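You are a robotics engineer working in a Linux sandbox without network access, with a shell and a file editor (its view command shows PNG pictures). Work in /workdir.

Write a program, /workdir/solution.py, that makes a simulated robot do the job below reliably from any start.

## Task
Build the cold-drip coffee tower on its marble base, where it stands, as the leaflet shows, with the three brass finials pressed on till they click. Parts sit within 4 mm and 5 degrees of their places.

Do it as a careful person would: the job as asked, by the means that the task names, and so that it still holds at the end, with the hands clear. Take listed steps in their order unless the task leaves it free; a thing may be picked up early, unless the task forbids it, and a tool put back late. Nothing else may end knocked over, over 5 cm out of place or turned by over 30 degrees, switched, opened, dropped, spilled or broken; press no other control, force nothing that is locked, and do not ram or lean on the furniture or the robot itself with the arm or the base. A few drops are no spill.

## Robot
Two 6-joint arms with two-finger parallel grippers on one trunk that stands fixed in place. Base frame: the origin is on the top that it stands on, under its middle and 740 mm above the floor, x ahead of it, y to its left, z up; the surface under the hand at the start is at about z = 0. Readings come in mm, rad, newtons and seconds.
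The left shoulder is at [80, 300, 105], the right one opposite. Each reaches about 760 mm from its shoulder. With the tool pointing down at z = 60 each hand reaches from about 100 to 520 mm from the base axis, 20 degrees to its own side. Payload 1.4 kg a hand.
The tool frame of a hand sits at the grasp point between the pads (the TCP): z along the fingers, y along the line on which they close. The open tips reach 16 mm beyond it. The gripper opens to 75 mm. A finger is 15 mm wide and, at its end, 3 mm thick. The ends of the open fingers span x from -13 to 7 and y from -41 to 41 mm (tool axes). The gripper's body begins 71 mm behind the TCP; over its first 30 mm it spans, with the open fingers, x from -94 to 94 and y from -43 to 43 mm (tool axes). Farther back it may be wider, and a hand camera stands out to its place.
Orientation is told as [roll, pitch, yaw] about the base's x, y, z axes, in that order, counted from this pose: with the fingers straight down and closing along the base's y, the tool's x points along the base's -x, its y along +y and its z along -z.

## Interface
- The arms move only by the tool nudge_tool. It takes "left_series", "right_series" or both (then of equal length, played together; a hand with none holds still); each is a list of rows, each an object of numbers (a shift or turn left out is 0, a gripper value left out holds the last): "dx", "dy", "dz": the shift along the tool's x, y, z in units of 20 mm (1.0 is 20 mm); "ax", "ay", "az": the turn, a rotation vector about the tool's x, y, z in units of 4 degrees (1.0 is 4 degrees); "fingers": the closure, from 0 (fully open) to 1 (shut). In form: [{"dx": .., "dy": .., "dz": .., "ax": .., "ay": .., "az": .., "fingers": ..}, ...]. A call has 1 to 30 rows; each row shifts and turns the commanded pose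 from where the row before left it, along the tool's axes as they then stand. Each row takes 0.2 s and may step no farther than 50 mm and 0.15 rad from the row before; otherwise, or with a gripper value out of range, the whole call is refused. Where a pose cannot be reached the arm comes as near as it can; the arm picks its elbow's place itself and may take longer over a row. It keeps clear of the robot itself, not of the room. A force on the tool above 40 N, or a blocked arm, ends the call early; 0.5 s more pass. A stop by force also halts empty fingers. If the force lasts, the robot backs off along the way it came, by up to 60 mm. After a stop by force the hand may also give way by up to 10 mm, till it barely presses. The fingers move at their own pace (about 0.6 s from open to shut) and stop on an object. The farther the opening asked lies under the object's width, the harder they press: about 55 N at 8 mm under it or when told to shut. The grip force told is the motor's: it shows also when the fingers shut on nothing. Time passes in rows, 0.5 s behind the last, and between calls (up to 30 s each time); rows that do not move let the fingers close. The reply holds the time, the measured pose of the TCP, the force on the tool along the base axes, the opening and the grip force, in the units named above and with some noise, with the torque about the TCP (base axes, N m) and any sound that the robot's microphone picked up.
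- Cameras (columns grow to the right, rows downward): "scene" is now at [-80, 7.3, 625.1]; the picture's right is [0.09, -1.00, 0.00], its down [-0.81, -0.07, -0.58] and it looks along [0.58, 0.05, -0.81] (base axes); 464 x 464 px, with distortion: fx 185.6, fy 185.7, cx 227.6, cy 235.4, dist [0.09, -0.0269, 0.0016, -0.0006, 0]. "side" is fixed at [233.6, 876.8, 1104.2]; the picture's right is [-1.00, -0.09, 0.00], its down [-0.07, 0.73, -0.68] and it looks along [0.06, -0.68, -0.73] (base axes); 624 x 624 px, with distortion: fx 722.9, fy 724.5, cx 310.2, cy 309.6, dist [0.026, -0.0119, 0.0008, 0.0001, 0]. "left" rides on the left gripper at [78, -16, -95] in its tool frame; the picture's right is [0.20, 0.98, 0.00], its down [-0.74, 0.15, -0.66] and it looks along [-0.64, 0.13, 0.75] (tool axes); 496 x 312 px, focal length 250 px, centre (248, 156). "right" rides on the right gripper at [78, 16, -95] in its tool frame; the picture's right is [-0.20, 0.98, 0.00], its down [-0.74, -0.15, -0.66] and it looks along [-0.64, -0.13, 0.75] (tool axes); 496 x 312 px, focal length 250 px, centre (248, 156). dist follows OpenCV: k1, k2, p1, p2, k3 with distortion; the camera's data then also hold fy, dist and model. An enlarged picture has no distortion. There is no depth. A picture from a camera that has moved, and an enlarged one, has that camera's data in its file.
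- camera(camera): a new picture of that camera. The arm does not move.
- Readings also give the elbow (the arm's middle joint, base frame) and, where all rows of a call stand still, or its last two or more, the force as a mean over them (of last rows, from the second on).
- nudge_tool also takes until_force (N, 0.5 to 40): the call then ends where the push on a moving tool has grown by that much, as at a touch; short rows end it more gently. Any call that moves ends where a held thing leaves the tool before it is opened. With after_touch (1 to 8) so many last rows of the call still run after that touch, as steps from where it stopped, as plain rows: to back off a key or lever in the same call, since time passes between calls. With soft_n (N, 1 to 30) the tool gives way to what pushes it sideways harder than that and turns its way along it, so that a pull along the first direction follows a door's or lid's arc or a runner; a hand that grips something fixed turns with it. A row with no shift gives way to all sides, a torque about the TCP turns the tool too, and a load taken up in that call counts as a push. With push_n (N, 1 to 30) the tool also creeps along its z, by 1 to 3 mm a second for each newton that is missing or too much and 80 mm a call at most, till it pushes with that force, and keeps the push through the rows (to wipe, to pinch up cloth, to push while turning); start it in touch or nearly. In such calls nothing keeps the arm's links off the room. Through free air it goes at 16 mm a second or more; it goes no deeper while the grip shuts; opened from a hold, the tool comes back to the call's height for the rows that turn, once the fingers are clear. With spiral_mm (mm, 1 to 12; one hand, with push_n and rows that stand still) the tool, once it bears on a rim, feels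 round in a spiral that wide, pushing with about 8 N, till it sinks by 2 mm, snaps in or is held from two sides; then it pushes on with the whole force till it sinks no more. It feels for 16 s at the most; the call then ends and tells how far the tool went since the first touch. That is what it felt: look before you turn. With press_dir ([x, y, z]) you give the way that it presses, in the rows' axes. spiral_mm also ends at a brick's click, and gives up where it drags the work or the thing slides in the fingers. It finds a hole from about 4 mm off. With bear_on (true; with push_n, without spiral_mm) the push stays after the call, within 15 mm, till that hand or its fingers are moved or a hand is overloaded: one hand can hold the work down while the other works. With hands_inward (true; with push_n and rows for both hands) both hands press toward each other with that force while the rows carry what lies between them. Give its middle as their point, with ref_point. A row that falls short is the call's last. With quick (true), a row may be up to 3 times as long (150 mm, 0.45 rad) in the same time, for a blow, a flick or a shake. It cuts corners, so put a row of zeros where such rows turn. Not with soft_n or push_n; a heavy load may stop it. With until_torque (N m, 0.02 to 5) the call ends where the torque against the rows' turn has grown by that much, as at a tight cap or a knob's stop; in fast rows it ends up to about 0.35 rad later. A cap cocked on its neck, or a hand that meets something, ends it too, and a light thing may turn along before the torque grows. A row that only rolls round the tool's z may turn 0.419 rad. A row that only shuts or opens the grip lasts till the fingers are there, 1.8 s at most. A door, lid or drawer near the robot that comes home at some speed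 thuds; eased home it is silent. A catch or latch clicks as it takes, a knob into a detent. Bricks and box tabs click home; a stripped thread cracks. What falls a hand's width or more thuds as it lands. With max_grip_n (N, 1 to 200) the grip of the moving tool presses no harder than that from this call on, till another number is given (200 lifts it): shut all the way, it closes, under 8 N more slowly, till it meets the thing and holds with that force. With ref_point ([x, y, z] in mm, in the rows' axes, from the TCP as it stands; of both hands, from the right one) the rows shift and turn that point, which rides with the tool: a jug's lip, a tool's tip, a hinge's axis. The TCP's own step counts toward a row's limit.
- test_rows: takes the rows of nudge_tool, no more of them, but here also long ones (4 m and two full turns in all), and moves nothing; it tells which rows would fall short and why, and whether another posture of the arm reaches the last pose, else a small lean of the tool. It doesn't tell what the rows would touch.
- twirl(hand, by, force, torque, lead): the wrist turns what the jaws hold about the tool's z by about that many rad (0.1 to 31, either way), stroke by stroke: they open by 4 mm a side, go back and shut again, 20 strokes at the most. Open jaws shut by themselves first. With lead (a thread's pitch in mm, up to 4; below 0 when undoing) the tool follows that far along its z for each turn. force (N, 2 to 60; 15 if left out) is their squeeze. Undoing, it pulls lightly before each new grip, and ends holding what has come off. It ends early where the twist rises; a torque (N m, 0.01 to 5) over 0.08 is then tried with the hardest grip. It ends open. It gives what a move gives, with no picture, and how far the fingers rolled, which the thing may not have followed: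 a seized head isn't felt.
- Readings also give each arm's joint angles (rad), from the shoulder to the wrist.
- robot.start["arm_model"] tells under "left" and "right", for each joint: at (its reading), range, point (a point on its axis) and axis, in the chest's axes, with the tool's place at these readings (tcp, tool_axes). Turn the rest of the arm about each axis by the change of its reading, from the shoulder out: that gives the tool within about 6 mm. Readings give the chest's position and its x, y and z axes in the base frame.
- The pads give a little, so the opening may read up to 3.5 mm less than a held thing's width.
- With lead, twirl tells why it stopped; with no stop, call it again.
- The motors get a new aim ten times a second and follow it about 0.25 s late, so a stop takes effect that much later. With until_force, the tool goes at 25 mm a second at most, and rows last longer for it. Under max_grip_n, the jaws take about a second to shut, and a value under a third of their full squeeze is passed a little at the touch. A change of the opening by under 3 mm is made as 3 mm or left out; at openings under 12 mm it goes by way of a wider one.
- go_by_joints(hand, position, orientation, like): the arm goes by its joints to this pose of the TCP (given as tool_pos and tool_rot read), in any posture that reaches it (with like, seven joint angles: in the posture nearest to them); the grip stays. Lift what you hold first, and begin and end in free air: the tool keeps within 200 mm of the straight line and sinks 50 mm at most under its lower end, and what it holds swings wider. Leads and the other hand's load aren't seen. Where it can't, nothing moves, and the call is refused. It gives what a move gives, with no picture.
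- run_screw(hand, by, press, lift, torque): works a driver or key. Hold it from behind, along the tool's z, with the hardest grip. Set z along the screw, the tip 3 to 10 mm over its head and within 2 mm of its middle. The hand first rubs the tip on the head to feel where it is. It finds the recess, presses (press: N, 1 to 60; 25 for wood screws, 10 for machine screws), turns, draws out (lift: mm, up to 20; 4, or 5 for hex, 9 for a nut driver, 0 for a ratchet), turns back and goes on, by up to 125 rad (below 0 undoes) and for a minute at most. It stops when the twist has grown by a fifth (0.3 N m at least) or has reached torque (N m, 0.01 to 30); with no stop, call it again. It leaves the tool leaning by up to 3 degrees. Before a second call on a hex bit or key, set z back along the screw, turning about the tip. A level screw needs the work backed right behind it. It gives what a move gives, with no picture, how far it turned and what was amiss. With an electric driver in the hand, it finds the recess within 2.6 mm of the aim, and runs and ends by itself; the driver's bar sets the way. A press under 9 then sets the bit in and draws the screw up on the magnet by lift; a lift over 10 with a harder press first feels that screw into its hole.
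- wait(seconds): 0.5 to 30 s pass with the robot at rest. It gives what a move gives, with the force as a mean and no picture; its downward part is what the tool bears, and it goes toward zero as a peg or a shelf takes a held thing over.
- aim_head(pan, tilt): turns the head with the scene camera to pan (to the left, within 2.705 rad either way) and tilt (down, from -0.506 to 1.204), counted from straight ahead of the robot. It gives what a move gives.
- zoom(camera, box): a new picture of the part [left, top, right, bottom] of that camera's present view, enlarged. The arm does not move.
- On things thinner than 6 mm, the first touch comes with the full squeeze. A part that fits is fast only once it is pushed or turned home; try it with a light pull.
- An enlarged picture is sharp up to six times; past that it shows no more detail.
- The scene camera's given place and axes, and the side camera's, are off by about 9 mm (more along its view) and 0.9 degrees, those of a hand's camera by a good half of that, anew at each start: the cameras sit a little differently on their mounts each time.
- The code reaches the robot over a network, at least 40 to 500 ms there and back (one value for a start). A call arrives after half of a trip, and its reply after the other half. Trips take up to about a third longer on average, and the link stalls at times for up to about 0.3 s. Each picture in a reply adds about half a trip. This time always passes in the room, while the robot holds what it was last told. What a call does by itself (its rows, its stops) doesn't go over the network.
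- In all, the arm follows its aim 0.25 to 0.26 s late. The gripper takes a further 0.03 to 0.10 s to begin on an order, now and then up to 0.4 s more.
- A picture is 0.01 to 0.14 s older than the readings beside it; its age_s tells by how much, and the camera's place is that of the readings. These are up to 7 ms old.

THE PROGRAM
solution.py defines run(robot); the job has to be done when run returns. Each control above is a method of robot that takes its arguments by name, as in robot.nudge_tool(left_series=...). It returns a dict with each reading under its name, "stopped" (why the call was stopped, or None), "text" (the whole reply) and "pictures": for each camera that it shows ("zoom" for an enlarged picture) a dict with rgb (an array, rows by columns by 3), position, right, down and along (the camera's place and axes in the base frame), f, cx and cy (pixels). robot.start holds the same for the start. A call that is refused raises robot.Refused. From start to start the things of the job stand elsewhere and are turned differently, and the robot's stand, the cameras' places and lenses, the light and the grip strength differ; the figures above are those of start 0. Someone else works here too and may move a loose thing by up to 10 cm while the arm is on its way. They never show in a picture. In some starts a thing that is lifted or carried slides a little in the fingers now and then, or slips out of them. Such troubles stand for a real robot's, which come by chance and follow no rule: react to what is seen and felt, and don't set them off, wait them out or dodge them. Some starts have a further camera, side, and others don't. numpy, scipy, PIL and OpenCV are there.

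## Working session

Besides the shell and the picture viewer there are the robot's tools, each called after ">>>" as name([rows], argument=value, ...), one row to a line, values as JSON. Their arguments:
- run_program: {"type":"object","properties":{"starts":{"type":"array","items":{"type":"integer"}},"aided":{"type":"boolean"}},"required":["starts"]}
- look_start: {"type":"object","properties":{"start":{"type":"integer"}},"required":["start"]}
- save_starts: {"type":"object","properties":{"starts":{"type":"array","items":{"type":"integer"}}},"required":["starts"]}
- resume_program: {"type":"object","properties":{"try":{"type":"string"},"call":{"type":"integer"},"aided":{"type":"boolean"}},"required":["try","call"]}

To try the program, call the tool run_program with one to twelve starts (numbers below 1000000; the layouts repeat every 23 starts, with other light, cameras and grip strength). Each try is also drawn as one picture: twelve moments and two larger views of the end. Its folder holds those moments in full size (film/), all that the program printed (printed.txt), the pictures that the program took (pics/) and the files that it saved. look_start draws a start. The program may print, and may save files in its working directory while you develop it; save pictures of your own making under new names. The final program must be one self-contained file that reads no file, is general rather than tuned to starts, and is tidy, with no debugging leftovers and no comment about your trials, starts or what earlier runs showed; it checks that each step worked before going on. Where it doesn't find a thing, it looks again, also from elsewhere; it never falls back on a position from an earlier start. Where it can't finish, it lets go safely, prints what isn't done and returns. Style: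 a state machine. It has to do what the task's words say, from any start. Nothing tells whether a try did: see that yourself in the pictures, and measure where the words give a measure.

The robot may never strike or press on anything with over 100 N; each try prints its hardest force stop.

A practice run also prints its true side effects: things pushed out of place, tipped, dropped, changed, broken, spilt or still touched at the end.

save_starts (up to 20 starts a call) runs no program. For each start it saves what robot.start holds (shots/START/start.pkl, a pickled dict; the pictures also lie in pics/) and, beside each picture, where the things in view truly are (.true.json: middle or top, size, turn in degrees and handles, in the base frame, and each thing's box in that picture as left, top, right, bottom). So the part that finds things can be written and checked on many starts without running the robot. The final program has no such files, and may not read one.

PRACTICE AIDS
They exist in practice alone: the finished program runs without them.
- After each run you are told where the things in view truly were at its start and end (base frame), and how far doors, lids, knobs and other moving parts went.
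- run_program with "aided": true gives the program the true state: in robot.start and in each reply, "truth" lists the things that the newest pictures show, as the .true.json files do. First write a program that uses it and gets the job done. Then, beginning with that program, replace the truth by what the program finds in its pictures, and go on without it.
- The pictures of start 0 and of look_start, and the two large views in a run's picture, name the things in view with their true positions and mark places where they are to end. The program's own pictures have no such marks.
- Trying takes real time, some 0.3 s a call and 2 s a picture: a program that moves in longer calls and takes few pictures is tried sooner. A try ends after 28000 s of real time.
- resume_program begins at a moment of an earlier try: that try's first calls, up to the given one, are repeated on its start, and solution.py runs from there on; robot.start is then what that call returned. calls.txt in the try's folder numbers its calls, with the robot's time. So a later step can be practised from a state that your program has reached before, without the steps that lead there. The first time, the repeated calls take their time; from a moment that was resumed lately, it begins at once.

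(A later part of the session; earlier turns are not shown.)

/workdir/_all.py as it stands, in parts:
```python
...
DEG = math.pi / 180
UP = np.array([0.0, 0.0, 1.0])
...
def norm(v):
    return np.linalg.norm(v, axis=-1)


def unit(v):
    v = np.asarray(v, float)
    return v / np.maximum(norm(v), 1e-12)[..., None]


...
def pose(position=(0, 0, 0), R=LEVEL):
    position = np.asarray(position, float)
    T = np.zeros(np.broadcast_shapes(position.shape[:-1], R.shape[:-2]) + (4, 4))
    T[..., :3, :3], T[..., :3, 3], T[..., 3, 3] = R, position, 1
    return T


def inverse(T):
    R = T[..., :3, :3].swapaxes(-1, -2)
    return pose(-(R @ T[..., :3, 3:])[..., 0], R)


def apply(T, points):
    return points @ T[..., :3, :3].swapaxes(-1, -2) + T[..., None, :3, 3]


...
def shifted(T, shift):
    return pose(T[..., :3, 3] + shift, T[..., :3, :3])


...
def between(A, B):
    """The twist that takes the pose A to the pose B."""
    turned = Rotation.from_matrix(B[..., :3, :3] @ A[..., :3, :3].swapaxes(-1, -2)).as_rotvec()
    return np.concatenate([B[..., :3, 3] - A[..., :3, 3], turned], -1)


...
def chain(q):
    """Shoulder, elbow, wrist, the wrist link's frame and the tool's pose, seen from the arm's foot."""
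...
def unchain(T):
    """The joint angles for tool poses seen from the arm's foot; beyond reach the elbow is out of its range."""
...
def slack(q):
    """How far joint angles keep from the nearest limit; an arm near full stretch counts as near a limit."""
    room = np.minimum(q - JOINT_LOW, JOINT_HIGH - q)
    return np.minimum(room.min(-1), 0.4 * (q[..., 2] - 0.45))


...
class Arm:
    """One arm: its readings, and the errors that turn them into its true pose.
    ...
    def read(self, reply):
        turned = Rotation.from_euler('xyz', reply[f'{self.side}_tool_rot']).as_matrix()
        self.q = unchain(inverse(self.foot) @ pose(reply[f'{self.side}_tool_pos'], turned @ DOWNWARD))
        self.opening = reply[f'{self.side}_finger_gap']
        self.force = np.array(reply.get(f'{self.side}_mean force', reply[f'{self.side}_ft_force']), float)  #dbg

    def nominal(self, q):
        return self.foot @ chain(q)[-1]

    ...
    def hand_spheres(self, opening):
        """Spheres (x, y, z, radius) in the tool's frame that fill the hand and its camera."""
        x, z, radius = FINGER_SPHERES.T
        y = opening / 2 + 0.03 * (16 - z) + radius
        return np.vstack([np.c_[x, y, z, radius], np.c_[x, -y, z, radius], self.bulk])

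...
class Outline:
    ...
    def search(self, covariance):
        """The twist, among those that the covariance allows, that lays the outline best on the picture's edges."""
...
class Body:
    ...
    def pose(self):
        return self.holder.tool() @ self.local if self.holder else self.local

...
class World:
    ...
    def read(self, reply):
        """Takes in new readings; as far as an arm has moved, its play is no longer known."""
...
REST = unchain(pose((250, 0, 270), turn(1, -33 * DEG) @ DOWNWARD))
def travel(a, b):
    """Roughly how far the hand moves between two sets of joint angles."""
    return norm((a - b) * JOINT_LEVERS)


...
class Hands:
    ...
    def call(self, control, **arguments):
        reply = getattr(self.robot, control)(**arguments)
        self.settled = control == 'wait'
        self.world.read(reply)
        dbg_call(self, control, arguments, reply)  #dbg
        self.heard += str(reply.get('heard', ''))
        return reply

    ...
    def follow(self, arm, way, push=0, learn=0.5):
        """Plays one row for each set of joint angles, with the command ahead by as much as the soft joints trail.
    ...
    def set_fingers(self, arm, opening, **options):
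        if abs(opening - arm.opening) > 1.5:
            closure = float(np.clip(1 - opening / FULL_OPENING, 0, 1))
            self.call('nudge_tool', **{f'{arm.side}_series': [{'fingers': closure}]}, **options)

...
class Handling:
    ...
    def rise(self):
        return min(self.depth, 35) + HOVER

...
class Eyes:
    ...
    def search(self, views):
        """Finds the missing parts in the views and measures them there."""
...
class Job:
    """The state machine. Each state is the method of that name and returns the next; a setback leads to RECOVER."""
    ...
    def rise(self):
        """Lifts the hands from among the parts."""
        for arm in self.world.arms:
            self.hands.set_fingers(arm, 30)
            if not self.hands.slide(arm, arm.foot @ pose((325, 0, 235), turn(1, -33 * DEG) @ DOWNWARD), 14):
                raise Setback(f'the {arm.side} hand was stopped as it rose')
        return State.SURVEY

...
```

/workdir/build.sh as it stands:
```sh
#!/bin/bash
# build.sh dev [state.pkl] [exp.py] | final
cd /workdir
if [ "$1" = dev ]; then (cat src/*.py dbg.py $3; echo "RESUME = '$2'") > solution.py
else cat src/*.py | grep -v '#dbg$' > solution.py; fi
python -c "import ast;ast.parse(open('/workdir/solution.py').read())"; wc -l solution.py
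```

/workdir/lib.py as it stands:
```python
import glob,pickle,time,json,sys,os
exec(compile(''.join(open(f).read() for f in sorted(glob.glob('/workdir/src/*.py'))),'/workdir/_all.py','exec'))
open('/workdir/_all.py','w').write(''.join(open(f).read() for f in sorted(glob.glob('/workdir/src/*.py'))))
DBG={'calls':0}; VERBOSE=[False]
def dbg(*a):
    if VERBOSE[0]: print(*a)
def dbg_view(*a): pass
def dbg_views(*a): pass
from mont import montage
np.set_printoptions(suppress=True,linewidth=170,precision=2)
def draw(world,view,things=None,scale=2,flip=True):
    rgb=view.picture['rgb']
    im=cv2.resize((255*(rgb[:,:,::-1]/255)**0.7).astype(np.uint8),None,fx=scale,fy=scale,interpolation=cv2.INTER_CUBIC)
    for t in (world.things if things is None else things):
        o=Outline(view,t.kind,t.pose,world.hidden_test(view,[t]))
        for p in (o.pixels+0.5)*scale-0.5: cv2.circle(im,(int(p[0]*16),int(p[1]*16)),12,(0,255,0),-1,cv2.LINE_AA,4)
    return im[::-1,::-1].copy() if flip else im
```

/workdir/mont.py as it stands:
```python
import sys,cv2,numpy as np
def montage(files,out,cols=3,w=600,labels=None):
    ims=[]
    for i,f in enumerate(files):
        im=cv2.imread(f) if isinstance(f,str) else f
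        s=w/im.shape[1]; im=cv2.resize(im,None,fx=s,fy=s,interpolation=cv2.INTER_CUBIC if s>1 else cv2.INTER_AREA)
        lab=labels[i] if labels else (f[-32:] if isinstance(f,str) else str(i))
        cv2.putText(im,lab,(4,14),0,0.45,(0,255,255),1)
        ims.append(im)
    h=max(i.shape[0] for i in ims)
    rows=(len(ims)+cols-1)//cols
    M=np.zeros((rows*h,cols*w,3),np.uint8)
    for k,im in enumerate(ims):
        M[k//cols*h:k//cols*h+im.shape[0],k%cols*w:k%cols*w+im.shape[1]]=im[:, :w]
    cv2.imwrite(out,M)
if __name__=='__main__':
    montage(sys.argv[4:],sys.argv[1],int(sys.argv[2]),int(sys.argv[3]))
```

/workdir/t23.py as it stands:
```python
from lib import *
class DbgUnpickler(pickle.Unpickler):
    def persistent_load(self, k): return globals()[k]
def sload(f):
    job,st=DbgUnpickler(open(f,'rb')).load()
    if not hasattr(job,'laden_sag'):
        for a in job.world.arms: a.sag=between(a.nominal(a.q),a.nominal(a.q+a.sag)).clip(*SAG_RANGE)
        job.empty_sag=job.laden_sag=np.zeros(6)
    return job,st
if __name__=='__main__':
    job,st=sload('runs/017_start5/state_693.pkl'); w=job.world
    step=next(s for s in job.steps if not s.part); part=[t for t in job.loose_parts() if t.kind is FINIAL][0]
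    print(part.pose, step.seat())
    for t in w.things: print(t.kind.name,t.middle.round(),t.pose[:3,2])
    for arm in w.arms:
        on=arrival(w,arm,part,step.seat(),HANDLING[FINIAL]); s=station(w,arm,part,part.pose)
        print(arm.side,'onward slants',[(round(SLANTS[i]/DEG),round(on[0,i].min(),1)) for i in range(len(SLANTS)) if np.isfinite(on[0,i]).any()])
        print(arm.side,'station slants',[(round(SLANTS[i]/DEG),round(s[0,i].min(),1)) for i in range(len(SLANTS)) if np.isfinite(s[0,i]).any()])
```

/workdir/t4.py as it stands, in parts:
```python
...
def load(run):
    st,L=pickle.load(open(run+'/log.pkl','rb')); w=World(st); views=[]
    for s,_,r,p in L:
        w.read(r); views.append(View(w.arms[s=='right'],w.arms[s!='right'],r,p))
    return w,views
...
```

View /workdir/v/m1.png

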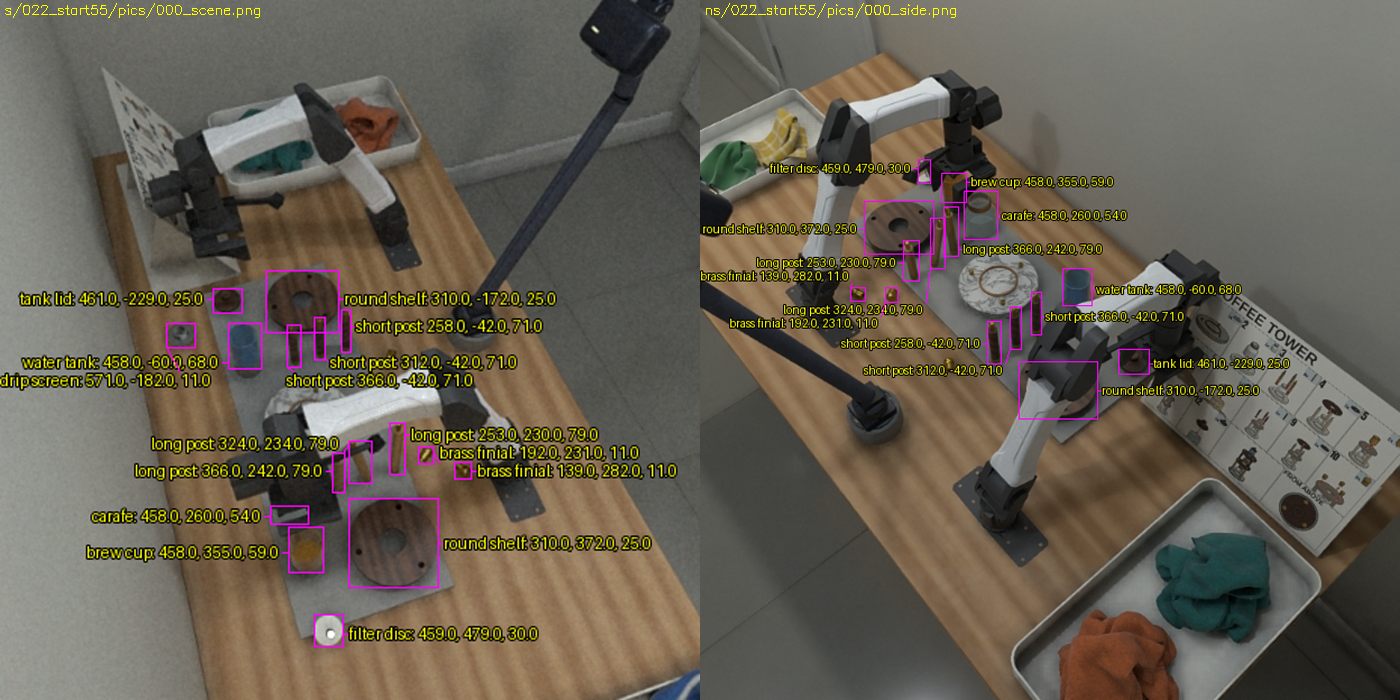

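```bash
cd /workdir && sed -n 844,880p runs/021_start55/log.txt | grep "   v" | tr '\n' ' '; sed -n 752,786p runs/021_start55/log.txt | cut -c1-330; cat t49.py | head -40
```

```text
   v243 l lock 0.69     v244 l lock None     v245 l lock 0.72     v246 l lock None     v247 l lock 0.56     v248 l lock None     v249 l lock 0.82     v250 l lock None  finial 2 left cost 2.8 slant 60 from [179. 234.  13.] [-0.78 -0.61  0.12] rest False
[REACH] t=1582 cpu=382 call=820
   v222 l lock 0.82 finial:0.81 finial:0.83
[GRASP] t=1602 cpu=385 call=826
   steer [ 3.   1.6 -0.2] [ 0.3 -0.7 -0.3]
   steer [ 1.3 -0.6 -0.4] [-0.3 -0.1  0. ]
   steer [  5.6   9.2 -21.9] [-0.3 -0.1  0. ]
   v223 l lock 0.85 finial:0.83
   steer [  2.6   6.4 -14.4] [-0.2  0.2 -0.1]
   !! None {'left hand out of reach, approached as far as the arm can': "row 2 (row 2: the arm would meet the robot's body; short by 5.0 mm and 0.0 rad)"} ["left hand out of reach, approached as far as the arm can: row 2 (row 2: the arm would meet the robot's body; short by 5.0 mm and 0.0 rad)"]
SETBACK finial 2 the left hand was stopped
[RECOVER] t=1608 cpu=385 call=831
[CHOOSE] t=1608 cpu=385 call=831
finial 2 left cost 3.2 slant 85 from [179. 234.  13.] [-0.79 -0.6   0.13] rest False
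[REACH] t=1608 cpu=386 call=831
   v224 l lock 0.81 finial:0.82 finial:0.77
[GRASP] t=1615 cpu=386 call=834
   steer [-3.5 -2.   1.5] [0.4 1.  0.3]
   steer [-1.2 -1.9  1.6] [-0.   0.1  0.1]
   steer [ -5.6   2.4 -21.6] [-0.   0.1  0.1]
   v225 l lock 0.83 finial:0.83
   steer [ -4.6   2.3 -16.9] [ 0.3 -0.1 -0.2]
   steer [-0.1  0.4 -0.1] [ 0.   0.1 -0.2]
   gap 20.9 for 22
   steer [ 0.  0. 25.] [0. 0. 0.]
   steer [ 0.2 -0.7  1.8] [-0.1 -0.1  0.1]
   v226 l lock 0.83 finial:0.82
   in hand [-0.  -0.1  0.1] [ 0.1  1.1 -0.1] gap 20.9
[CARRY] t=1624 cpu=387 call=843
   !! stopped in row 13 (left hand): the held thing left the tool; the commanded pose is now the measured one {} []
SETBACK finial 2 the left arm was stopped on its way
[RECOVER] t=1629 cpu=389 call=844
[CHOOSE] t=1631 cpu=389 call=845
[FIND] t=1631 cpu=389 call=845
   set_856 3
exec(open('t23.py').read().split("if __name__")[0])
import re
out=pickle.load(open(glob.glob('runs/019*/probe.pkl')[0],'rb'))
OK,BAD=[],[]
for side,way,text in out:
    if text.startswith('every'): OK+=[(side,q) for q in way[-12:]]
    elif 'meet the robot' in text:
        m=re.search(r'row (\d+): the arm would meet.*?short by ([\d.]+) mm and ([\d.]+)',text); first=int(re.search(r'short: row (\d+)',text).group(1))
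        if first==int(m.group(1)): OK+=[(side,q) for q in way[max(first-6,0):first]]; BAD.append((side,way[first],way[first-1],float(m.group(2))))
REAL=[]
for f in glob.glob('runs/0*/rows_*.pkl'):
    (side,cmd),qs,text=pickle.load(open(f,'rb'))
    if 'meet the robot' in text and text.count('left hand out')+text.count('right hand out'):
        REAL.append((side,qs[side=='right'],f,float(re.search(side+r'_finger_gap: ([\d.]+)',text).group(1))))
A={s:Arm(s) for s in('left','right')}
def feats(side,q,op=35):
    arm=A[side]; sh,el,wr,kn,tool=chain(q); sp=arm.hand_spheres(op); pts=apply(tool,sp[:,:3])
    foot=tube_distances(pts,tube_rows(pose(),ARM_FOOT))[:,0]-sp[:,3]
    s=np.linspace(0,1,30)[:,None]; up=norm(pts[:,None]-(sh*(1-s)+el*s)).min(1)-sp[:,3]-40
    return foot.min(),foot.argmin(),up.min(),up.argmin(),norm(kn[:2,3])
if __name__=='__main__':
  print(len(OK),len(BAD),len(REAL))
  F=np.array([feats(s,q) for s,q in OK]); print('ok min gap pct',np.percentile(np.minimum(F[:,0],F[:,2]),[0,1,5,10,25,50]))
  for s,q,q0,short in BAD:
    f=feats(s,q)
    if min(f[0],f[2])>12: print(s[0],q.round(2),np.round(f),short,'base tcp',A[s].nominal(q)[:3,3].round(),'step %.0f'%travel(q,q0))
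  for s,q,f,op in REAL: print(f[5:],s[0],q.round(2),np.round(feats(s,q,op)),op,A[s].nominal(q)[:3,3].round())
```

```bash
cd /workdir && python mont.py v/m1.png 2 740 runs/021_start55/v243.jpg runs/021_start55/v245.jpg runs/021_start55/v249.jpg runs/021_start55/v222.jpg; python t49.py | cut -c1-200 | tail -40
```

```text
l [ 1.13 -0.1   2.36  1.38 -0.16 -1.68] [ 29.   1.  26.  17. 185.] 7.0 base tcp [120. 389.  40.] step 11
l [-1.02  0.69  2.68  1.34 -1.27  0.34] [ 17.  46.  13.  74. 116.] 4.0 base tcp [241. 318.  98.] step 23
l [ 0.52 -0.24  2.54  1.17 -0.25  1.12] [ 25.  42.  20.  43. 157.] 8.0 base tcp [ 99. 413.  36.] step 13
l [-0.91  0.23  2.21  1.38  0.37 -0.21] [ 52.   0.  36.  74. 237.] 16.0 base tcp [ 72. 172.  64.] step 28
l [ 0.54 -0.08  2.47  1.27 -0.75 -1.34] [ 33.  19.  28.  19. 173.] 5.0 base tcp [ 95. 416.  39.] step 16
l [-0.6  -0.36  2.5   1.16  0.39 -0.23] [ 26.  19.  12.  74. 154.] 13.0 base tcp [ 92. 190.  57.] step 23
l [-1.09 -0.23  2.62  0.26  1.01 -0.12] [ 48.  74.  45.  74. 205.] 11.0 base tcp [29. 51. 63.] step 22
l [ 0.45 -0.61  2.84  0.24 -0.87  0.33] [ 15.  74.  23.  74. 145.] 10.0 base tcp [155. 498.  59.] step 18
l [ 0.84  0.33  2.53  1.34 -1.19  0.94] [ 44.  46.  51.  46. 166.] 8.0 base tcp [ 21. 507. 108.] step 23
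l [ 0.92 -0.34  2.62  1.1  -0.54  1.25] [ 31.  44.  26.  54. 140.] 13.0 base tcp [ 22. 452.  54.] step 26
l [-0.35  0.11  2.52  1.21  0.47 -1.02] [ 26.  20.  27.  20. 174.] 12.0 base tcp [ 90. 173.  41.] step 20
l [-0.97 -0.22  2.43  1.25  0.57  1.57] [ 41.  42.  34.  42. 173.] 5.0 base tcp [ 85. 170.  39.] step 15
l [-0.56  0.22  2.34  1.36  0.66  1.38] [ 38.  74.  37.  74. 209.] 16.0 base tcp [102. 194.  32.] step 25
l [-0.46  0.51  2.55  1.29  1.01 -0.22] [ 36.  65.  29.  74. 159.] 7.0 base tcp [ 56. 139.  82.] step 15
l [-0.88  0.5   2.4   1.42  0.9  -1.58] [ 43.  22.  38.  49. 196.] 4.0 base tcp [22. 97. 58.] step 18
l [ 1.17 -0.53  2.81  0.9  -1.11  0.96] [ 26.  67.  21.  67. 109.] 5.0 base tcp [-60. 440. 104.] step 10
l [-1.14 -0.29  2.45  1.33  1.24  1.59] [ 25.  74.  22.  74. 156.] 3.0 base tcp [-18. 127. 112.] step 7
l [-0.61 -0.9   2.81  0.92  0.86  1.51] [21. 67. 16. 67. 87.] 6.0 base tcp [109. 148.  37.] step 13
r [-0.79  0.45  2.33  1.38 -0.85 -1.34] [ 16.  74.  21.  74. 216.] 8.0 base tcp [ 193. -297.   29.] step 30
r [ 0.79  0.34  2.42  1.33  0.18 -1.3 ] [ 13.  15.  24.  17. 195.] 9.0 base tcp [ 155. -307.   24.] step 32
r [ 0.48  0.17  2.36  1.27 -0.5  -1.06] [ 32.  74.  28.  74. 208.] 6.0 base tcp [ 120. -217.   23.] step 13
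r [ 1.21 -0.65  2.62  0.82 -1.06 -1.03] [ 28.  74.  27.  74. 134.] 7.0 base tcp [  -6. -113.   91.] step 17
r [-0.83  0.33  2.29  1.32  0.01 -1.15] [ 24.   1.  43.  16. 225.] 19.0 base tcp [  92. -397.   19.] step 31
r [-1.04 -0.23  2.56  1.34  0.74 -0.45] [ 14.  19.  16.  65. 141.] 4.0 base tcp [ -22. -409.   98.] step 12
r [ 1.03  0.2   2.26  1.28 -0.43 -0.92] [ 47.  74.  38.  74. 232.] 9.0 base tcp [  88. -180.   29.] step 22
r [ 0.29  0.53  2.6   1.37 -1.16  0.42] [ 28.  46.  38.  62. 143.] 5.0 base tcp [  97. -122.  102.] step 19
r [-0.36 -0.09  2.39  1.44  0.61  1.66] [ 25.  39.  18.  39. 177.] 5.0 base tcp [ 122. -387.   53.] step 7
r [-0.85 -0.09  2.4   1.3   0.64  0.98] [ 24.  74.  20.  74. 184.] 11.0 base tcp [  68. -414.   54.] step 26
r [ 0.06  0.17  2.79  1.13 -1.21  0.44] [ 18.  67.  12.  67. 109.] 5.0 base tcp [ 102. -135.  100.] step 12
r [-0.63 -0.33  2.75  1.03  0.99 -0.57] [ 22.  65.  23.  74. 120.] 4.0 base tcp [  21. -460.   83.] step 8
r [ 0.98 -0.04  2.37  1.13 -0.25  0.49] [ 54.  39.  49.  42. 205.] 4.0 base tcp [  75. -168.   37.] step 17
r [-0.62  0.58  2.43  1.28  0.87 -1.08] [ 35.  22.  60.  49. 190.] 4.0 base tcp [  61. -487.   47.] step 30
r [-0.62 -0.56  2.8   0.95  0.87 -1.11] [ 20.  67.  16.  67. 105.] 11.0 base tcp [  39. -471.   72.] step 19
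021_start90/rows_675.pkl l [-1.46 -0.42  2.59  1.11 -0.38  1.22] [ 28.  43.  23.  43. 138.] 34.8 [171. 209.  48.]
021_start90/rows_676.pkl l [-1.45 -0.42  2.59  1.11 -0.38  1.22] [ 29.  43.  24.  43. 138.] 34.8 [171. 209.  48.]
021_start90/rows_623.pkl l [-1.09 -0.52  2.64  1.01 -0.4   1.6 ] [ 32.  46.  25.  50. 130.] 34.8 [215. 231.  48.]
021_start55/rows_831.pkl l [-1.28 -0.15  2.49  1.11 -0.28  1.2 ] [ 46.  43.  42.  43. 176.] 35.0 [175. 215.  31.]
020_start67/rows_744.pkl l [-1.1  -0.49  2.63  1.02 -0.41  1.58] [ 33.  46.  27.  50. 134.] 34.9 [214. 231.  48.]
020_start67/rows_693.pkl l [-1.27 -0.44  2.6   1.07 -0.41  1.4 ] [ 35.  44.  28.  50. 137.] 34.9 [197. 220.  49.]
020_start67/rows_745.pkl l [-1.11 -0.49  2.63  1.02 -0.42  1.57] [ 33.  46.  27.  50. 133.] 34.9 [214. 231.  48.]
```

View /workdir/v/m1.png

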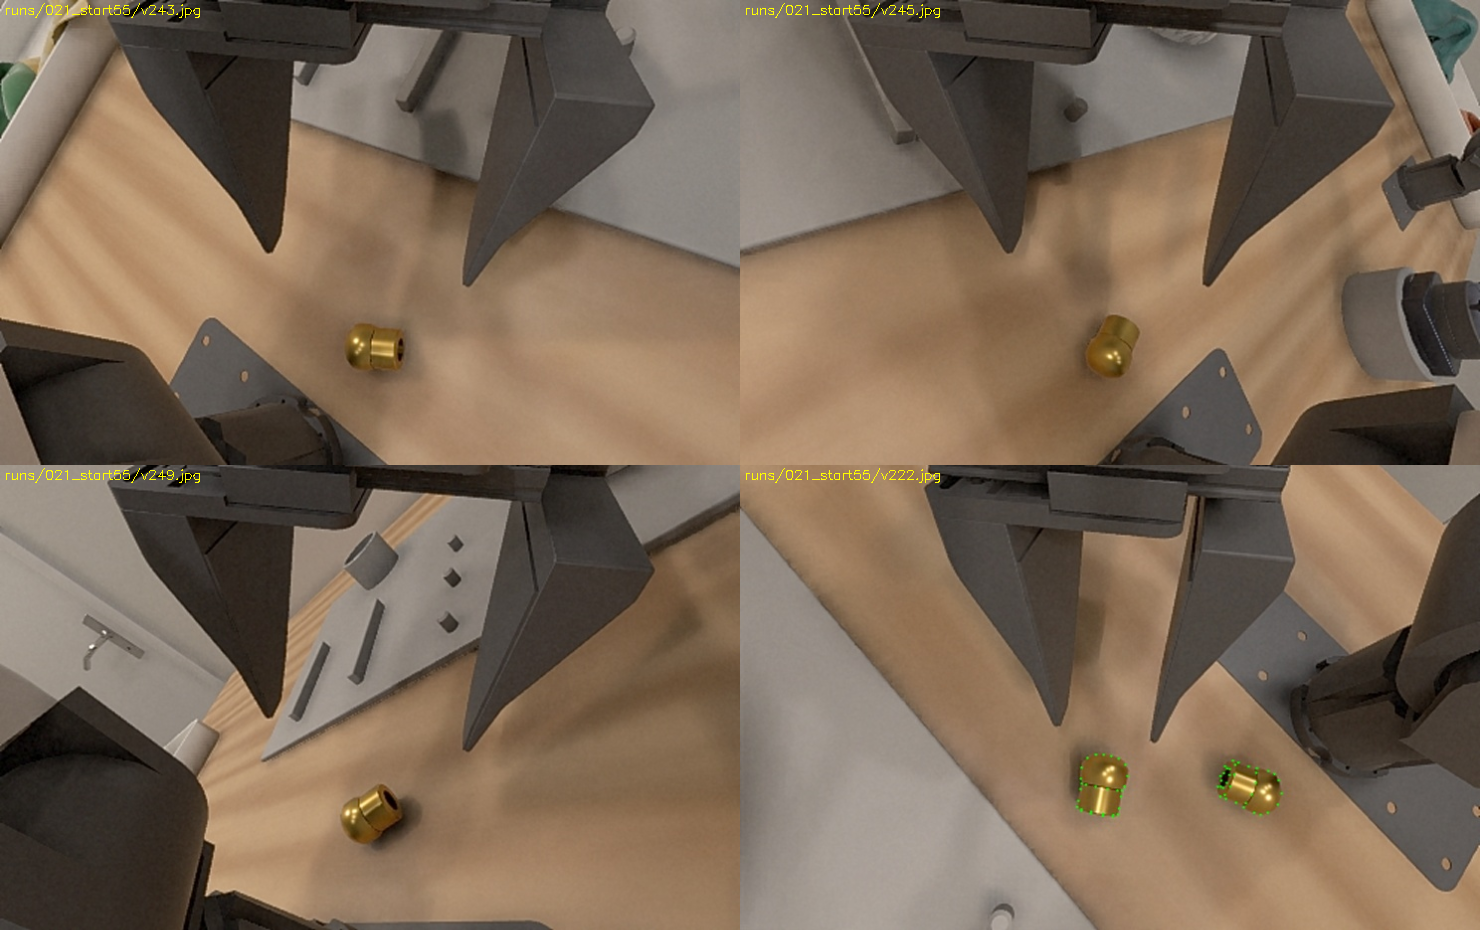

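```bash
cd /workdir && ls -t *.py | head -20 | tr '\n' ' '; tail -45 runs/019_start2/solution.py; python - <<'E'
import pickle,glob
out=pickle.load(open(glob.glob('/workdir/runs/019*/probe.pkl')[0],'rb'))
for s,w,t in out[:6]: print(len(w),t[:500]);print()
E
ls runs/021_start55/state_*.pkl | sort -t_ -k3 -n | tail -16 | tr '\n' ' '
```

```text
_all.py t51.py t50.py solution.py t49.py t48.py t47.py t46.py t45.py t44.py t43.py t42.py t41.py t34.py t40.py t39.py t38.py t37.py t36.py t35.py def dbg_view(world, view, things, supports):
    DBG['views'] += 1
    cv2.imwrite('v%03d.jpg' % DBG['views'], dbg_draw(world, view, things))
    with open('v%03d.pkl' % DBG['views'], 'wb') as f:
        pickle.dump(dict(dbg_pack(view), things=[(t.kind.name, t.pose, t.holder is not None, t in things) for t in world.things],
                         arms=[(a.q, a.errors.copy(), a.opening) for a in world.arms]), f)
    dbg('   v%03d' % DBG['views'], view.arm.side[0], 'lock', getattr(view, 'locked', None), ' '.join('%s:%.2f' % (t.kind.name.split()[0], s) for t, s in supports.items()))
STOP = ''
def run(robot):
    try:
        if RESUME:
            with open(RESUME, 'rb') as f: job, state = DbgUnpickler(f).load()
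            job.hands.robot = job.robot = robot; DBG['calls'] = int(RESUME.split('_')[-1][:-4])
            job.run(State[state])
        else:
            Job(robot).run()
    except Exception:
        dbg(traceback.format_exc()); print(traceback.format_exc()[-300:])
def run(robot):
    job=Job(robot); job.rise(); w=job.world; out=[]
    rng=np.random.default_rng(1)
    for arm in w.arms:
        job.hands.set_fingers(arm, 35)
        job.hands.call('wait',seconds=0.5)
        n=0
        while n<220:
            q=rng.uniform(JOINT_LOW+0.05,JOINT_HIGH-0.05); q[0]=rng.uniform(-1.3,1.3)
            T=chain(q)[-1]; r=norm(T[:2,3])
            if not(60<r<290 and 5<T[2,3]<300 and T[2,2]<0.2 and norm(chain(q)[3][:2,3])>70 and chain(q)[3][:2,3]@[np.cos(q[0]),np.sin(q[0])]>0): continue
            sp=arm.hand_spheres(35); pts=apply(T,sp[:,:3])
            if (pts[:,2]-sp[:,3]).min()<-5: continue
            c,rad=arm.link_spheres(q); P=apply(arm.tool(q),sp[:,:3])
            g=min((norm(P[:,None]-c[-6:]).min(1)-40-sp[:,3]).min(),(tube_distances(P,tube_rows(arm.foot,ARM_FOOT))[:,0]-sp[:,3]).min())
            if g>35: continue
            n+=1
            way=arm.command+(q-arm.command)*(1-np.linspace(1,0,31)**1.6)[:,None]
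            poses=arm.nominal(way)
            steps = between(pose(), inverse(poses[:-1]) @ poses[1:]) / np.repeat([20, 4 * DEG], 3)
            rows = [dict(zip(('dx', 'dy', 'dz', 'ax', 'ay', 'az'), map(float, step))) for step in steps]
            try: text=robot.test_rows(**{arm.side+'_series':rows})['text']
            except robot.Refused as e: text='REFUSED '+str(e)
            out.append((arm.side,way,text))
    pickle.dump(out,open('probe.pkl','wb'))
    print(out[0][2][:600]); print(out[1][2][:600])
RESUME = ''
31 left hand would fall short: row 13, 14, 15, 16, 17, 18, 19, 20, 21, 22, 23, 24, 25, 26, 27, 28, 29 (row 13: the arm would meet the robot's body; short by 15.0 mm and 0.07 rad; no clear posture reaches the last pose from here)

31 every row is in reach

31 left hand would fall short: row 25, 26, 27, 28 (row 25: the arm would meet the robot's body; short by 6.0 mm and 0.017 rad; no clear posture reaches the last pose from here; it does with the tool turned by [-0.454, 0.244, -0.14] rad about the base axes)

31 every row is in reach

31 left hand would fall short: row 24, 25, 26, 27, 28, 29, 30 (row 24: the arm would meet the robot's body; short by 4.0 mm and 0.087 rad; no clear posture reaches the last pose from here; it does with the tool turned by [-0.017, 0.017, -0.524] rad about the base axes)

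31 every row is in reach

runs/021_start55/state_831.pkl runs/021_start55/state_844.pkl runs/021_start55/state_845.pkl runs/021_start55/state_856.pkl runs/021_start55/state_860.pkl runs/021_start55/state_881.pkl runs/021_start55/state_901.pkl runs/021_start55/state_909.pkl runs/021_start55/state_913.pkl runs/021_start55/state_917.pkl runs/021_start55/state_921.pkl runs/021_start55/state_926.pkl runs/021_start55/state_930.pkl runs/021_start55/state_934.pkl runs/021_start55/state_939.pkl runs/021_start55/state_944.pkl 
```

```bash
cd /workdir && cat > x20.py <<'E'
def run(robot):
    job=Job(robot); job.rise(); w=job.world; out=[]
    rng=np.random.default_rng(1)
    P=np.array([128,286,14.])
    for arm in w.arms:
        job.hands.set_fingers(arm, 30)
        if arm.side=='right':
            left=w.arms[0]; q=left.q.copy(); job.hands.follow(left,np.linspace(q,np.r_[q[0],REST[1:]],6)[1:]); job.hands.follow(left,np.linspace(left.q,np.r_[1.2,REST[1:]],14)[1:])
        job.hands.call('wait',seconds=0.5)
        R=Rotation.random(200000,random_state=1).as_matrix(); R=R[R[:,2,2]<-0.1]
        T=pose(P,R)@pose(-9*UP); q=unchain(inverse(arm.foot)@T)
        low=(apply(T,arm.bulk[:,:3])[...,2]-arm.bulk[:,3]).min(1)
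        ok=np.flatnonzero((slack(q)>0.0)&(low>0)); n=0
        print(arm.side,len(ok))
        for i in ok:
            d=unit([1,-0.1,0.15]) if arm.side=='left' else unit([0.45,-0.9,0.15])
            Ts=shifted(T[i],np.linspace(120,0,21)[:,None]*d); qs=unchain(inverse(arm.foot)@Ts)
            if slack(qs).min()<-0.02: continue
            way=np.vstack([np.linspace(arm.command,qs[0],11)[:-1],qs])
            poses=arm.nominal(way)
            steps = between(pose(), inverse(poses[:-1]) @ poses[1:]) / np.repeat([20, 4 * DEG], 3)
            rows = [dict(zip(('dx', 'dy', 'dz', 'ax', 'ay', 'az'), map(float, step))) for step in steps]
            try: text=robot.test_rows(**{arm.side+'_series':rows})['text']
            except robot.Refused as e: text='REFUSED '+str(e)
            out.append((arm.side,way,text)); n+=1
            if n==200: break
    pickle.dump(out,open('probe.pkl','wb'))
E
./build.sh dev "" x20.py
```

```text
2391 solution.py
```

>>> run_program(starts=[55])

```text
start 55: the program ran to its end; ended at 52 s after 408 calls; force stops 0; side effects: none; picture: runs/023_start55/film.png
truly, at the start (base frame, mm): long post middle [253.0, 230.0, 79.0], turned -91.0 degrees; short post middle [258.0, -42.0, 71.0], turned -90.0 degrees; long post middle [324.0, 234.0, 79.0], turned -89.0 degrees; short post middle [312.0, -42.0, 71.0], turned -90.0 degrees; long post middle [366.0, 242.0, 79.0], turned -90.0 degrees; short post middle [366.0, -42.0, 71.0], turned -90.0 degrees; round shelf middle [310.0, 372.0, 25.0], turned -90.0 degrees; round shelf middle [310.0, -172.0, 25.0], turned -90.0 degrees; carafe middle [458.0, 260.0, 54.0], turned -90.0 degrees; brew cup middle [458.0, 355.0, 59.0], turned -90.0 degrees; water tank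 middle [458.0, -60.0, 68.0], turned -90.0 degrees; filter disc middle [459.0, 479.0, 30.0], turned -96.0 degrees; drip screen middle [571.0, -182.0, 11.0], turned -23.0 degrees; tank lid middle [461.0, -229.0, 25.0], turned -9.0 degrees; brass finial middle [139.0, 282.0, 11.0], turned -65.0 degrees; brass finial middle [192.0, 231.0, 11.0], turned 38.0 degrees
truly, at the end (base frame, mm): long post middle [253.0, 230.0, 79.0], turned -91.0 degrees; short post middle [258.0, -42.0, 71.0], turned -90.0 degrees; long post middle [324.0, 234.0, 79.0], turned -89.0 degrees; short post middle [312.0, -42.0, 71.0], turned -90.0 degrees; long post middle [366.0, 242.0, 79.0], turned -90.0 degrees; short post middle [366.0, -42.0, 71.0], turned -90.0 degrees; round shelf middle [310.0, 372.0, 25.0], turned -90.0 degrees; round shelf middle [310.0, -172.0, 25.0], turned -90.0 degrees; carafe middle [458.0, 260.0, 54.0], turned -90.0 degrees; brew cup middle [458.0, 355.0, 59.0], turned -90.0 degrees; water tank middle [458.0, -60.0, 68.0], turned -90.0 degrees; filter disc middle [459.0, 479.0, 30.0], turned -96.0 degrees; drip screen middle [571.0, -182.0, 11.0], turned -23.0 degrees; tank lid middle [461.0, -229.0, 25.0], turned -9.0 degrees; brass finial middle [139.0, 282.0, 11.0], turned -65.0 degrees; brass finial middle [192.0, 231.0, 11.0], turned 38.0 degrees
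left 27313
right 7976
```

```bash
cd /workdir && cat > t52.py <<'E'
exec(open('t23.py').read().split("if __name__")[0])
import re
out=pickle.load(open('runs/023_start55/probe.pkl','rb'))
for side in('left','right'):
    rows=[]
    for s,way,text in out:
        if s!=side: continue
        T=Arm(s).nominal(way[-1])
        if text.startswith('every'): first,short,why=31,0,'ok'
        elif 'REFUSED' in text: print(text[:100]); continue
        else:
            first=int(re.search(r'short: row (\d+)',text).group(1)); m=re.search(r'\(row (\d+): (.*?); short by ([\d.]+)',text); why=m.group(2)[:40]; short=float(m.group(3))
        rows.append((first,-short,why,T[:3,2].round(2),T[:3,1].round(2),way[-1].round(2)))
    rows.sort(key=lambda r:r[:2],reverse=True)
    print(side,len(rows),np.bincount([r[0] for r in rows]))
    for r in rows[:10]: print(*r)
E
python t52.py
```

```text
left 200 [ 0  0  0  0  0  0  0  0  1  5 15  5  2  1  3  6  6  8  9  6  4  8  8 10 13  4  7 17  6  8 13 35]
31 0 ok [-0.65 -0.16 -0.74] [-0.74 -0.08  0.67] [ 0.31  0.1   2.45  1.32 -0.05 -1.42]
31 0 ok [-0.59 -0.48 -0.65] [-0.76  0.06  0.64] [ 0.6   0.29  2.44  1.28  0.06 -1.07]
31 0 ok [-0.17  0.76 -0.62] [-0.37  0.54  0.76] [-0.77  0.19  2.43  1.33 -0.45 -1.42]
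31 0 ok [-0.36  0.51 -0.78] [-0.79  0.28  0.55] [-0.41 -0.06  2.48  1.33 -0.33 -1.64]
31 0 ok [-0.43  0.59 -0.68] [-0.51  0.46  0.73] [-0.47  0.18  2.4   1.34 -0.34 -1.38]
31 0 ok [-0.56  0.38 -0.74] [-0.63  0.38  0.68] [-0.23  0.12  2.41  1.32 -0.25 -1.33]
31 0 ok [-0.58  0.43 -0.69] [-0.14  0.79  0.6 ] [-0.32  0.31  2.34  1.28 -0.22 -0.77]
31 0 ok [-0.62 -0.17 -0.76] [ 0.5   0.66 -0.56] [-0.08  0.18  2.39  1.25  0.22  0.77]
31 0 ok [-0.45  0.34 -0.83] [ 0.89  0.13 -0.43] [-0.67  0.05  2.47  1.22  0.01  0.86]
31 0 ok [-0.42  0.58 -0.7 ] [0.19 0.81 0.56] [-0.55  0.29  2.36  1.25 -0.28 -0.61]
right 200 [ 0  0  0  0  0  0  0  0  0  1  9  3  1  8  1  5  2  6 10  5 14  5  9  7  3  7  9 16  8 11 11 49]
31 0 ok [-0.17  0.76 -0.62] [-0.37  0.54  0.76] [ 1.28  0.78  1.48  0.04 -0.39  0.99]
31 0 ok [-0.43  0.59 -0.68] [-0.51  0.46  0.73] [ 1.24  1.07  0.87  0.65 -0.65  0.65]
31 0 ok [-0.36  0.83 -0.43] [-0.46  0.24  0.85] [ 1.22  0.85  1.53 -0.22 -0.67  0.85]
31 0 ok [-0.42  0.58 -0.7 ] [0.19 0.81 0.56] [ 1.22  1.    1.09  0.54 -0.64  1.44]
31 0 ok [ 0.03  0.73 -0.68] [0.09 0.67 0.73] [ 1.34  0.71  1.62 -0.   -0.14  1.5 ]
31 0 ok [-0.12  0.75 -0.65] [-0.6   0.47  0.65] [ 1.31  0.77  1.44  0.11 -0.31  0.75]
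31 0 ok [-0.64  0.6  -0.48] [-0.44  0.22  0.87] [ 1.19  1.2   0.76  0.61 -0.96  0.53]
31 0 ok [-0.25  0.67 -0.7 ] [0.36 0.73 0.58] [ 1.25  0.83  1.43  0.21 -0.47  1.7 ]
31 0 ok [-0.1   0.68 -0.73] [0.56 0.64 0.53] [ 1.31  0.74  1.58  0.1  -0.27  1.98]
31 0 ok [-0.01  0.58 -0.81] [-0.13  0.81  0.58] [ 1.34  0.83  1.23  0.47 -0.14  1.26]
```

```bash
cd /workdir && cat > t53.py <<'E'
exec(open('t23.py').read().split("if __name__")[0])
import re
from scipy.spatial import ConvexHull
out=pickle.load(open('runs/023_start55/probe.pkl','rb'))
A={s:Arm(s) for s in('left','right')}
B=[];OK=[]
for s,way,text in out:
    T=A[s].nominal(way)
    if text.startswith('every'): OK.append((s,T[-1])); continue
    first=int(re.search(r'short: row (\d+)',text).group(1)); m=re.search(r'\(row (\d+): (.*?); short by ([\d.]+)',text)
    if first>11 and 'meet' in m.group(2) and int(m.group(1))==first:
        d=unit(T[first-1,:3,3]-T[first,:3,3]); B.append((s,shifted(T[first],d*min(float(m.group(3)),6)),m.group(2),float(m.group(3))))
if __name__=='__main__':
  import collections; print(collections.Counter((b[0],b[2]) for b in B), np.percentile([b[3] for b in B],[0,25,50,75,100]))
  for s,T in OK:
    if abs(T[2,1])<0.35: print(s,T[:3,2].round(2),T[:3,1].round(2))
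  for side in('left','right'):
   for op in(0,30,75):
    sp=A[side].hand_spheres(op); G=[];I=[]
    for s,T,_,_ in B:
        if s!=side: continue
        p=apply(T,sp[:,:3])-[60,300,0]
        # capsule along y
        g=np.hypot(np.hypot(p[:,0],np.maximum(abs(p[:,1])-64,0)),np.maximum(p[:,2]-40,0))-sp[:,3]; G.append(g.min()); I.append(g.argmin())
    print(side,op,np.percentile(G,[0,10,25,50,75,90,100]).round(),collections.Counter(I).most_common(6))
E
python t53.py
```

```text
Counter({('left', "the arm would meet the robot's body"): 139, ('right', "the arm would meet the robot's body"): 91, ('right', 'the arm would meet the other arm'): 47}) [3. 5. 6. 7. 9.]
left [-0.21  0.22 -0.95] [-0.12  0.96  0.25]
left [-0.67 -0.05 -0.74] [-0.12  0.99  0.05]
left [-0.44 -0.18 -0.88] [-0.61  0.78  0.15]
left [-0.5   0.09 -0.86] [-0.14  0.97  0.19]
left [-0.18 -0.65 -0.73] [-0.93  0.35 -0.09]
left [-0.4   0.14 -0.9 ] [-0.16  0.96  0.21]
left [-0.37 -0.57 -0.73] [-0.91  0.39  0.15]
right [-0.2   0.73 -0.65] [-0.94  0.05  0.34]
right [-0.26  0.53 -0.8 ] [0.6  0.74 0.3 ]
right [-0.6   0.5  -0.62] [-0.64 -0.77  0.  ]
left 0 [ 19.  43.  52.  72.  85. 101. 116.] [(np.int64(74), 41), (np.int64(0), 12), (np.int64(65), 11), (np.int64(22), 11), (np.int64(49), 9), (np.int64(23), 7)]
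left 30 [ 19.  43.  47.  62.  76. 100. 116.] [(np.int64(74), 38), (np.int64(22), 15), (np.int64(0), 12), (np.int64(16), 9), (np.int64(45), 8), (np.int64(23), 8)]
left 75 [ 19.  32.  39.  49.  60.  97. 116.] [(np.int64(74), 30), (np.int64(0), 12), (np.int64(22), 11), (np.int64(23), 9), (np.int64(16), 8), (np.int64(39), 7)]
right 0 [26. 39. 44. 51. 56. 62. 74.] [(np.int64(74), 31), (np.int64(16), 19), (np.int64(15), 14), (np.int64(45), 12), (np.int64(18), 11), (np.int64(65), 10)]
right 30 [26. 39. 42. 45. 49. 52. 74.] [(np.int64(74), 29), (np.int64(16), 22), (np.int64(15), 17), (np.int64(39), 12), (np.int64(45), 12), (np.int64(41), 10)]
right 75 [17. 26. 31. 39. 46. 53. 74.] [(np.int64(74), 28), (np.int64(15), 15), (np.int64(16), 14), (np.int64(13), 11), (np.int64(18), 10), (np.int64(45), 9)]
```

```bash
cd /workdir && cat > t54.py <<'E'
exec(open('t53.py').read().split("if __name__=='__main__':\n  import coll")[0])
import collections
data=[]  # side,q,opening,label
for f,op in(('runs/023_start55/probe.pkl',30),(glob.glob('runs/019*/probe.pkl')[0],35)):
  for s,way,text in pickle.load(open(f,'rb')):
    if s=='right' and op==30: continue
    if text.startswith('every'): data+=[(s,q,op,0) for q in way[-12:]]; continue
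    if 'meet the robot' not in text: continue
    first=int(re.search(r'short: row (\d+)',text).group(1)); m=re.search(r'\(row (\d+): (.*?); short by ([\d.]+) mm and ([\d.]+)',text)
    if int(m.group(1))!=first: continue
    data+=[(s,q,op,0) for q in way[max(first-6,0):first]]
    data.append((s,way[first],op,1 if travel(way[first],way[first-1])<22 else 2))
def seg(p,a,b):
    t=np.clip((p-a)@(b-a)/((b-a)@(b-a)),0,1); return norm(p-a-t[:,None]*(b-a))
def feats(s,q,op):
    sh,el,wr,kn,tool=chain(q); sp=A[s].hand_spheres(op); p=np.vstack([apply(tool,sp[:,:3]),apply(kn,np.array([(-62,0,-14),(0,0,-35.)]))]); r=np.r_[sp[:,3],40,35]
    G=[slice(0,46),slice(46,66),slice(66,69),slice(69,75),slice(75,77)]
    base=np.hypot(np.hypot(p[:,0],np.maximum(abs(p[:,1])-64,0)),np.maximum(p[:,2]-40,0))
    D=[base,seg(p,np.array([0,0,60.]),sh),seg(p,sh,el),seg(p,el,wr),seg(p+A[s].foot[:3,3],np.array([-10,0,0.]),np.array([-10,0,500.]))]
    return np.array([[(d-r)[g].min() for g in G] for d in D])
F=np.array([feats(*d[:3]) for d in data]); L=np.array([d[3] for d in data])
if __name__=='__main__':
  print(np.bincount(L)); print('cols finger palm cyl cam knuckle; rows base link1 upper fore pole')
  lo=np.percentile(F[L==0],0.1,axis=0); print(lo.round()); print(np.percentile(F[L==0],1,axis=0).round())
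  E=(F[L==1]-lo); E[:,3]=999; e=E.reshape(len(E),-1).min(1); print(np.percentile(e,[10,25,50,75,90,100]).round())
  Q=[d for d in data if d[3]==1]
  for i in np.argsort(-e)[:25]: print(Q[i][0][0],Q[i][1].round(2),round(e[i]),np.unravel_index(E[i].argmin(),(5,5)),F[L==1][i][3].round())
E
python t54.py | sed 's/np.int64//g'
```

```text
[5244  294  110]
cols finger palm cyl cam knuckle; rows base link1 upper fore pole
[[ 32.  32.  43.  31.  57.]
 [ 42.  36.  34.  40.  49.]
 [ 43.  38.  34.  31.  49.]
 [101.  83.  35.  51.   4.]
 [ 65.  84. 116. 134. 140.]]
[[ 44.  47.  67.  42. 100.]
 [ 46.  45.  47.  46.  65.]
 [ 46.  45.  47.  38.  64.]
 [106.  88.  35.  62.   4.]
 [ 94. 130. 158. 160. 160.]]
[-4. -1.  2.  7. 10. 16.]
l [-0.8  -0.35  2.88  0.26 -1.27  0.62] 16 ((1), (3)) [114.  96.  38.  78.   4.]
l [-0.97 -0.22  2.43  1.25  0.57  1.57] 16 ((0), (0)) [155. 134.  36. 120.   4.]
l [ 0.09 -0.91  2.86  0.34  1.28 -0.33] 15 ((1), (3)) [116.  98.  38.  84.   4.]
r [ 0.98 -0.04  2.37  1.13 -0.25  0.49] 15 ((0), (0)) [163. 143.  35. 110.   4.]
r [-0.48 -0.38  2.41  1.02  0.58 -0.2 ] 15 ((2), (3)) [152. 134.  36. 106.   4.]
l [-0.45  0.49  2.28  1.38  0.66  0.94] 15 ((0), (0)) [150. 129.  36. 115.   4.]
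r [-0.62 -0.69  2.34  1.16  1.02  0.15] 14 ((2), (3)) [133. 114.  37. 101.   4.]
l [ 0.54 -0.08  2.47  1.27 -0.75 -1.34] 14 ((0), (0)) [146. 126.  36. 119.   4.]
l [ 0.46 -0.02  2.37  1.11 -0.49  0.19] 13 ((2), (3)) [156. 137.  36. 108.   4.]
r [ 0.41 -0.09  2.44  1.14  1.08 -0.04] 13 ((2), (3)) [129. 111.  37.  96.   4.]
r [-1.04 -0.23  2.56  1.34  0.74 -0.45] 13 ((0), (0)) [145. 126.  36.  94.   4.]
l [-0.61 -0.12  2.4   1.01 -0.34  0.25] 12 ((1), (3)) [160. 142.  36. 110.   4.]
l [-0.85 -0.05  2.35  1.21  0.28  0.69] 12 ((0), (0)) [164. 143.  35. 115.   4.]
l [-0.82  0.14  2.35  1.09 -0.55  0.09] 12 ((2), (3)) [153. 135.  36. 108.   4.]
l [-0.46  0.13  2.6   1.35  0.95 -0.13] 12 ((0), (0)) [134. 116.  37.  86.   4.]
r [ 1.03  0.2   2.26  1.28 -0.43 -0.92] 12 ((0), (0)) [160. 139.  36. 116.   4.]
l [-0.9  -0.55  2.7   0.39 -0.13  0.07] 12 ((0), (3)) [166. 145.  35. 113.   4.]
r [-0.23 -0.71  2.37  1.1   0.85  0.04] 12 ((2), (3)) [141. 122.  37. 104.   4.]
l [-0.94  0.48  2.3   1.41 -0.63 -1.37] 11 ((0), (3)) [150. 129.  36. 118.   4.]
l [-0.83  0.25  2.41  1.29 -0.01  1.12] 11 ((0), (0)) [165. 146.  35. 113.   4.]
l [-1.06  0.3   2.41  1.32 -0.42  1.53] 11 ((0), (0)) [159. 139.  36. 102.   4.]
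l [ 1.17 -0.53  2.81  0.9  -1.11  0.96] 11 ((0), (1)) [124. 106.  37.  78.   4.]
l [0.27 0.   2.33 1.09 0.42 0.29] 11 ((2), (3)) [159. 139.  36. 113.   4.]
r [-1.18 -0.63  2.85  0.17  1.36 -0.45] 10 ((1), (3)) [110.  92.  38.  78.   4.]
r [-0.36 -0.09  2.39  1.44  0.61  1.66] 10 ((0), (0)) [148. 128.  36. 119.   4.]
```

```bash
cd /workdir && cat > t55.py <<'E'
exec(open('t54.py').read().split("F=np.array([feats")[0])
from scipy.optimize import minimize
REAL=[]
for f in glob.glob('runs/0*/rows_*.pkl'):
    (side,cmd),qs,text=pickle.load(open(f,'rb'))
    if 'meet the robot' in text and text.count('left hand out')+text.count('right hand out'):
        REAL.append((side,qs[side=='right'],float(re.search(side+r'_finger_gap: ([\d.]+)',text).group(1)),3))
data=[d for i,d in enumerate(data) if d[3] in(0,1)]+REAL
P=[];R=[];U=[];L=[];S=[]
def add(s,q,T,op,l,own):
    sh,el,wr,kn,tool=chain(q); sp=A[s].hand_spheres(op); p=apply(tool if own else inverse(A['left'].foot)@T,sp[:,:3])
    u=unit(el-sh); side=np.array([-np.sin(q[0]),np.cos(q[0]),0]); 
    P.append(p);R.append(sp[:,3]);U.append((p-sh)@np.array([np.cross(side,u),side,u]).T if own else p*0+999);L.append(l)
for s,q,op,l in data: add(s,q,None,op,l,True)
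for s,T,why,short in B:
    if s=='right' and 'body' in why: add(s,REST,T,30,4,False)
for s,T in OK:
    if s=='right': add(s,REST,T,30,0,False)
P,R,U,L=map(np.array,(P,R,U,L))
def box(p,lo,hi):
    b=np.maximum(lo-p,p-hi); return norm(np.maximum(b,0))+np.minimum(b.max(-1),0)
keep=(L>0)|((np.minimum(box(P,np.array([-36,-100,0]),np.array([36,100,100])),box(U,np.array([-30,-30,-30]),np.array([30,30,290])))-R).min(1)<45)
P,R,U,L=P[keep],R[keep],U[keep],L[keep]; print(np.bincount(L))
def gap(x,parts=False):
    hx,hy,hz,m,ux,uy,um,cam,pl,ox,u0=x; r=R.copy(); r[:,74]+=cam; r[:,46:69]+=pl
    g=np.stack([box(P,np.array([-hx,-hy,-50]),np.array([hx,hy,hz]))-r-m,box(U,np.array([-ux+ox,-uy,u0]),np.array([ux+ox,uy,264]))-r-um])
    return g if parts else g.min((0,2))
def loss(x):
    g=gap(x); h=lambda v:np.sqrt(1+np.maximum(v,0)**2)-1
    return h(-g[L==0]).sum()+h(g[L==1]).sum()+h(np.abs(g[L>=3])).sum()
if __name__=='__main__':
  for x0 in([36,100,60,8,20,20,25,0,0,0,0],):
    r=minimize(loss,x0,method='Powell',options=dict(xtol=0.3,ftol=0.003)); x=r.x; g=gap(x)
    print(r.fun,x.round(1)); 
    for l in(0,1,3,4): print(l,np.percentile(g[L==l],[0,1,10,50,90,99,100]).round(1))
E
time python t55.py
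```

```text
[4359  294    0    7   91]
978.4932412851233 [ 27.4  92.1  51.7  10.2   7.7   8.7  27.5  -4.   -7.8   4.3 -14.6]
0 [-34.6  -3.1   5.2  21.3  38.8  54.3  75.7]
1 [-39.5 -13.5  -8.   -1.5   5.3  15.7  24.4]
3 [-1.2 -1.1 -0.   3.9  4.8  5.   5.1]
4 [-10.2  -8.7  -4.4   0.6   7.4  13.7  14.8]
real	0m52.157s
user	0m39.519s
sys	0m2.900s
```

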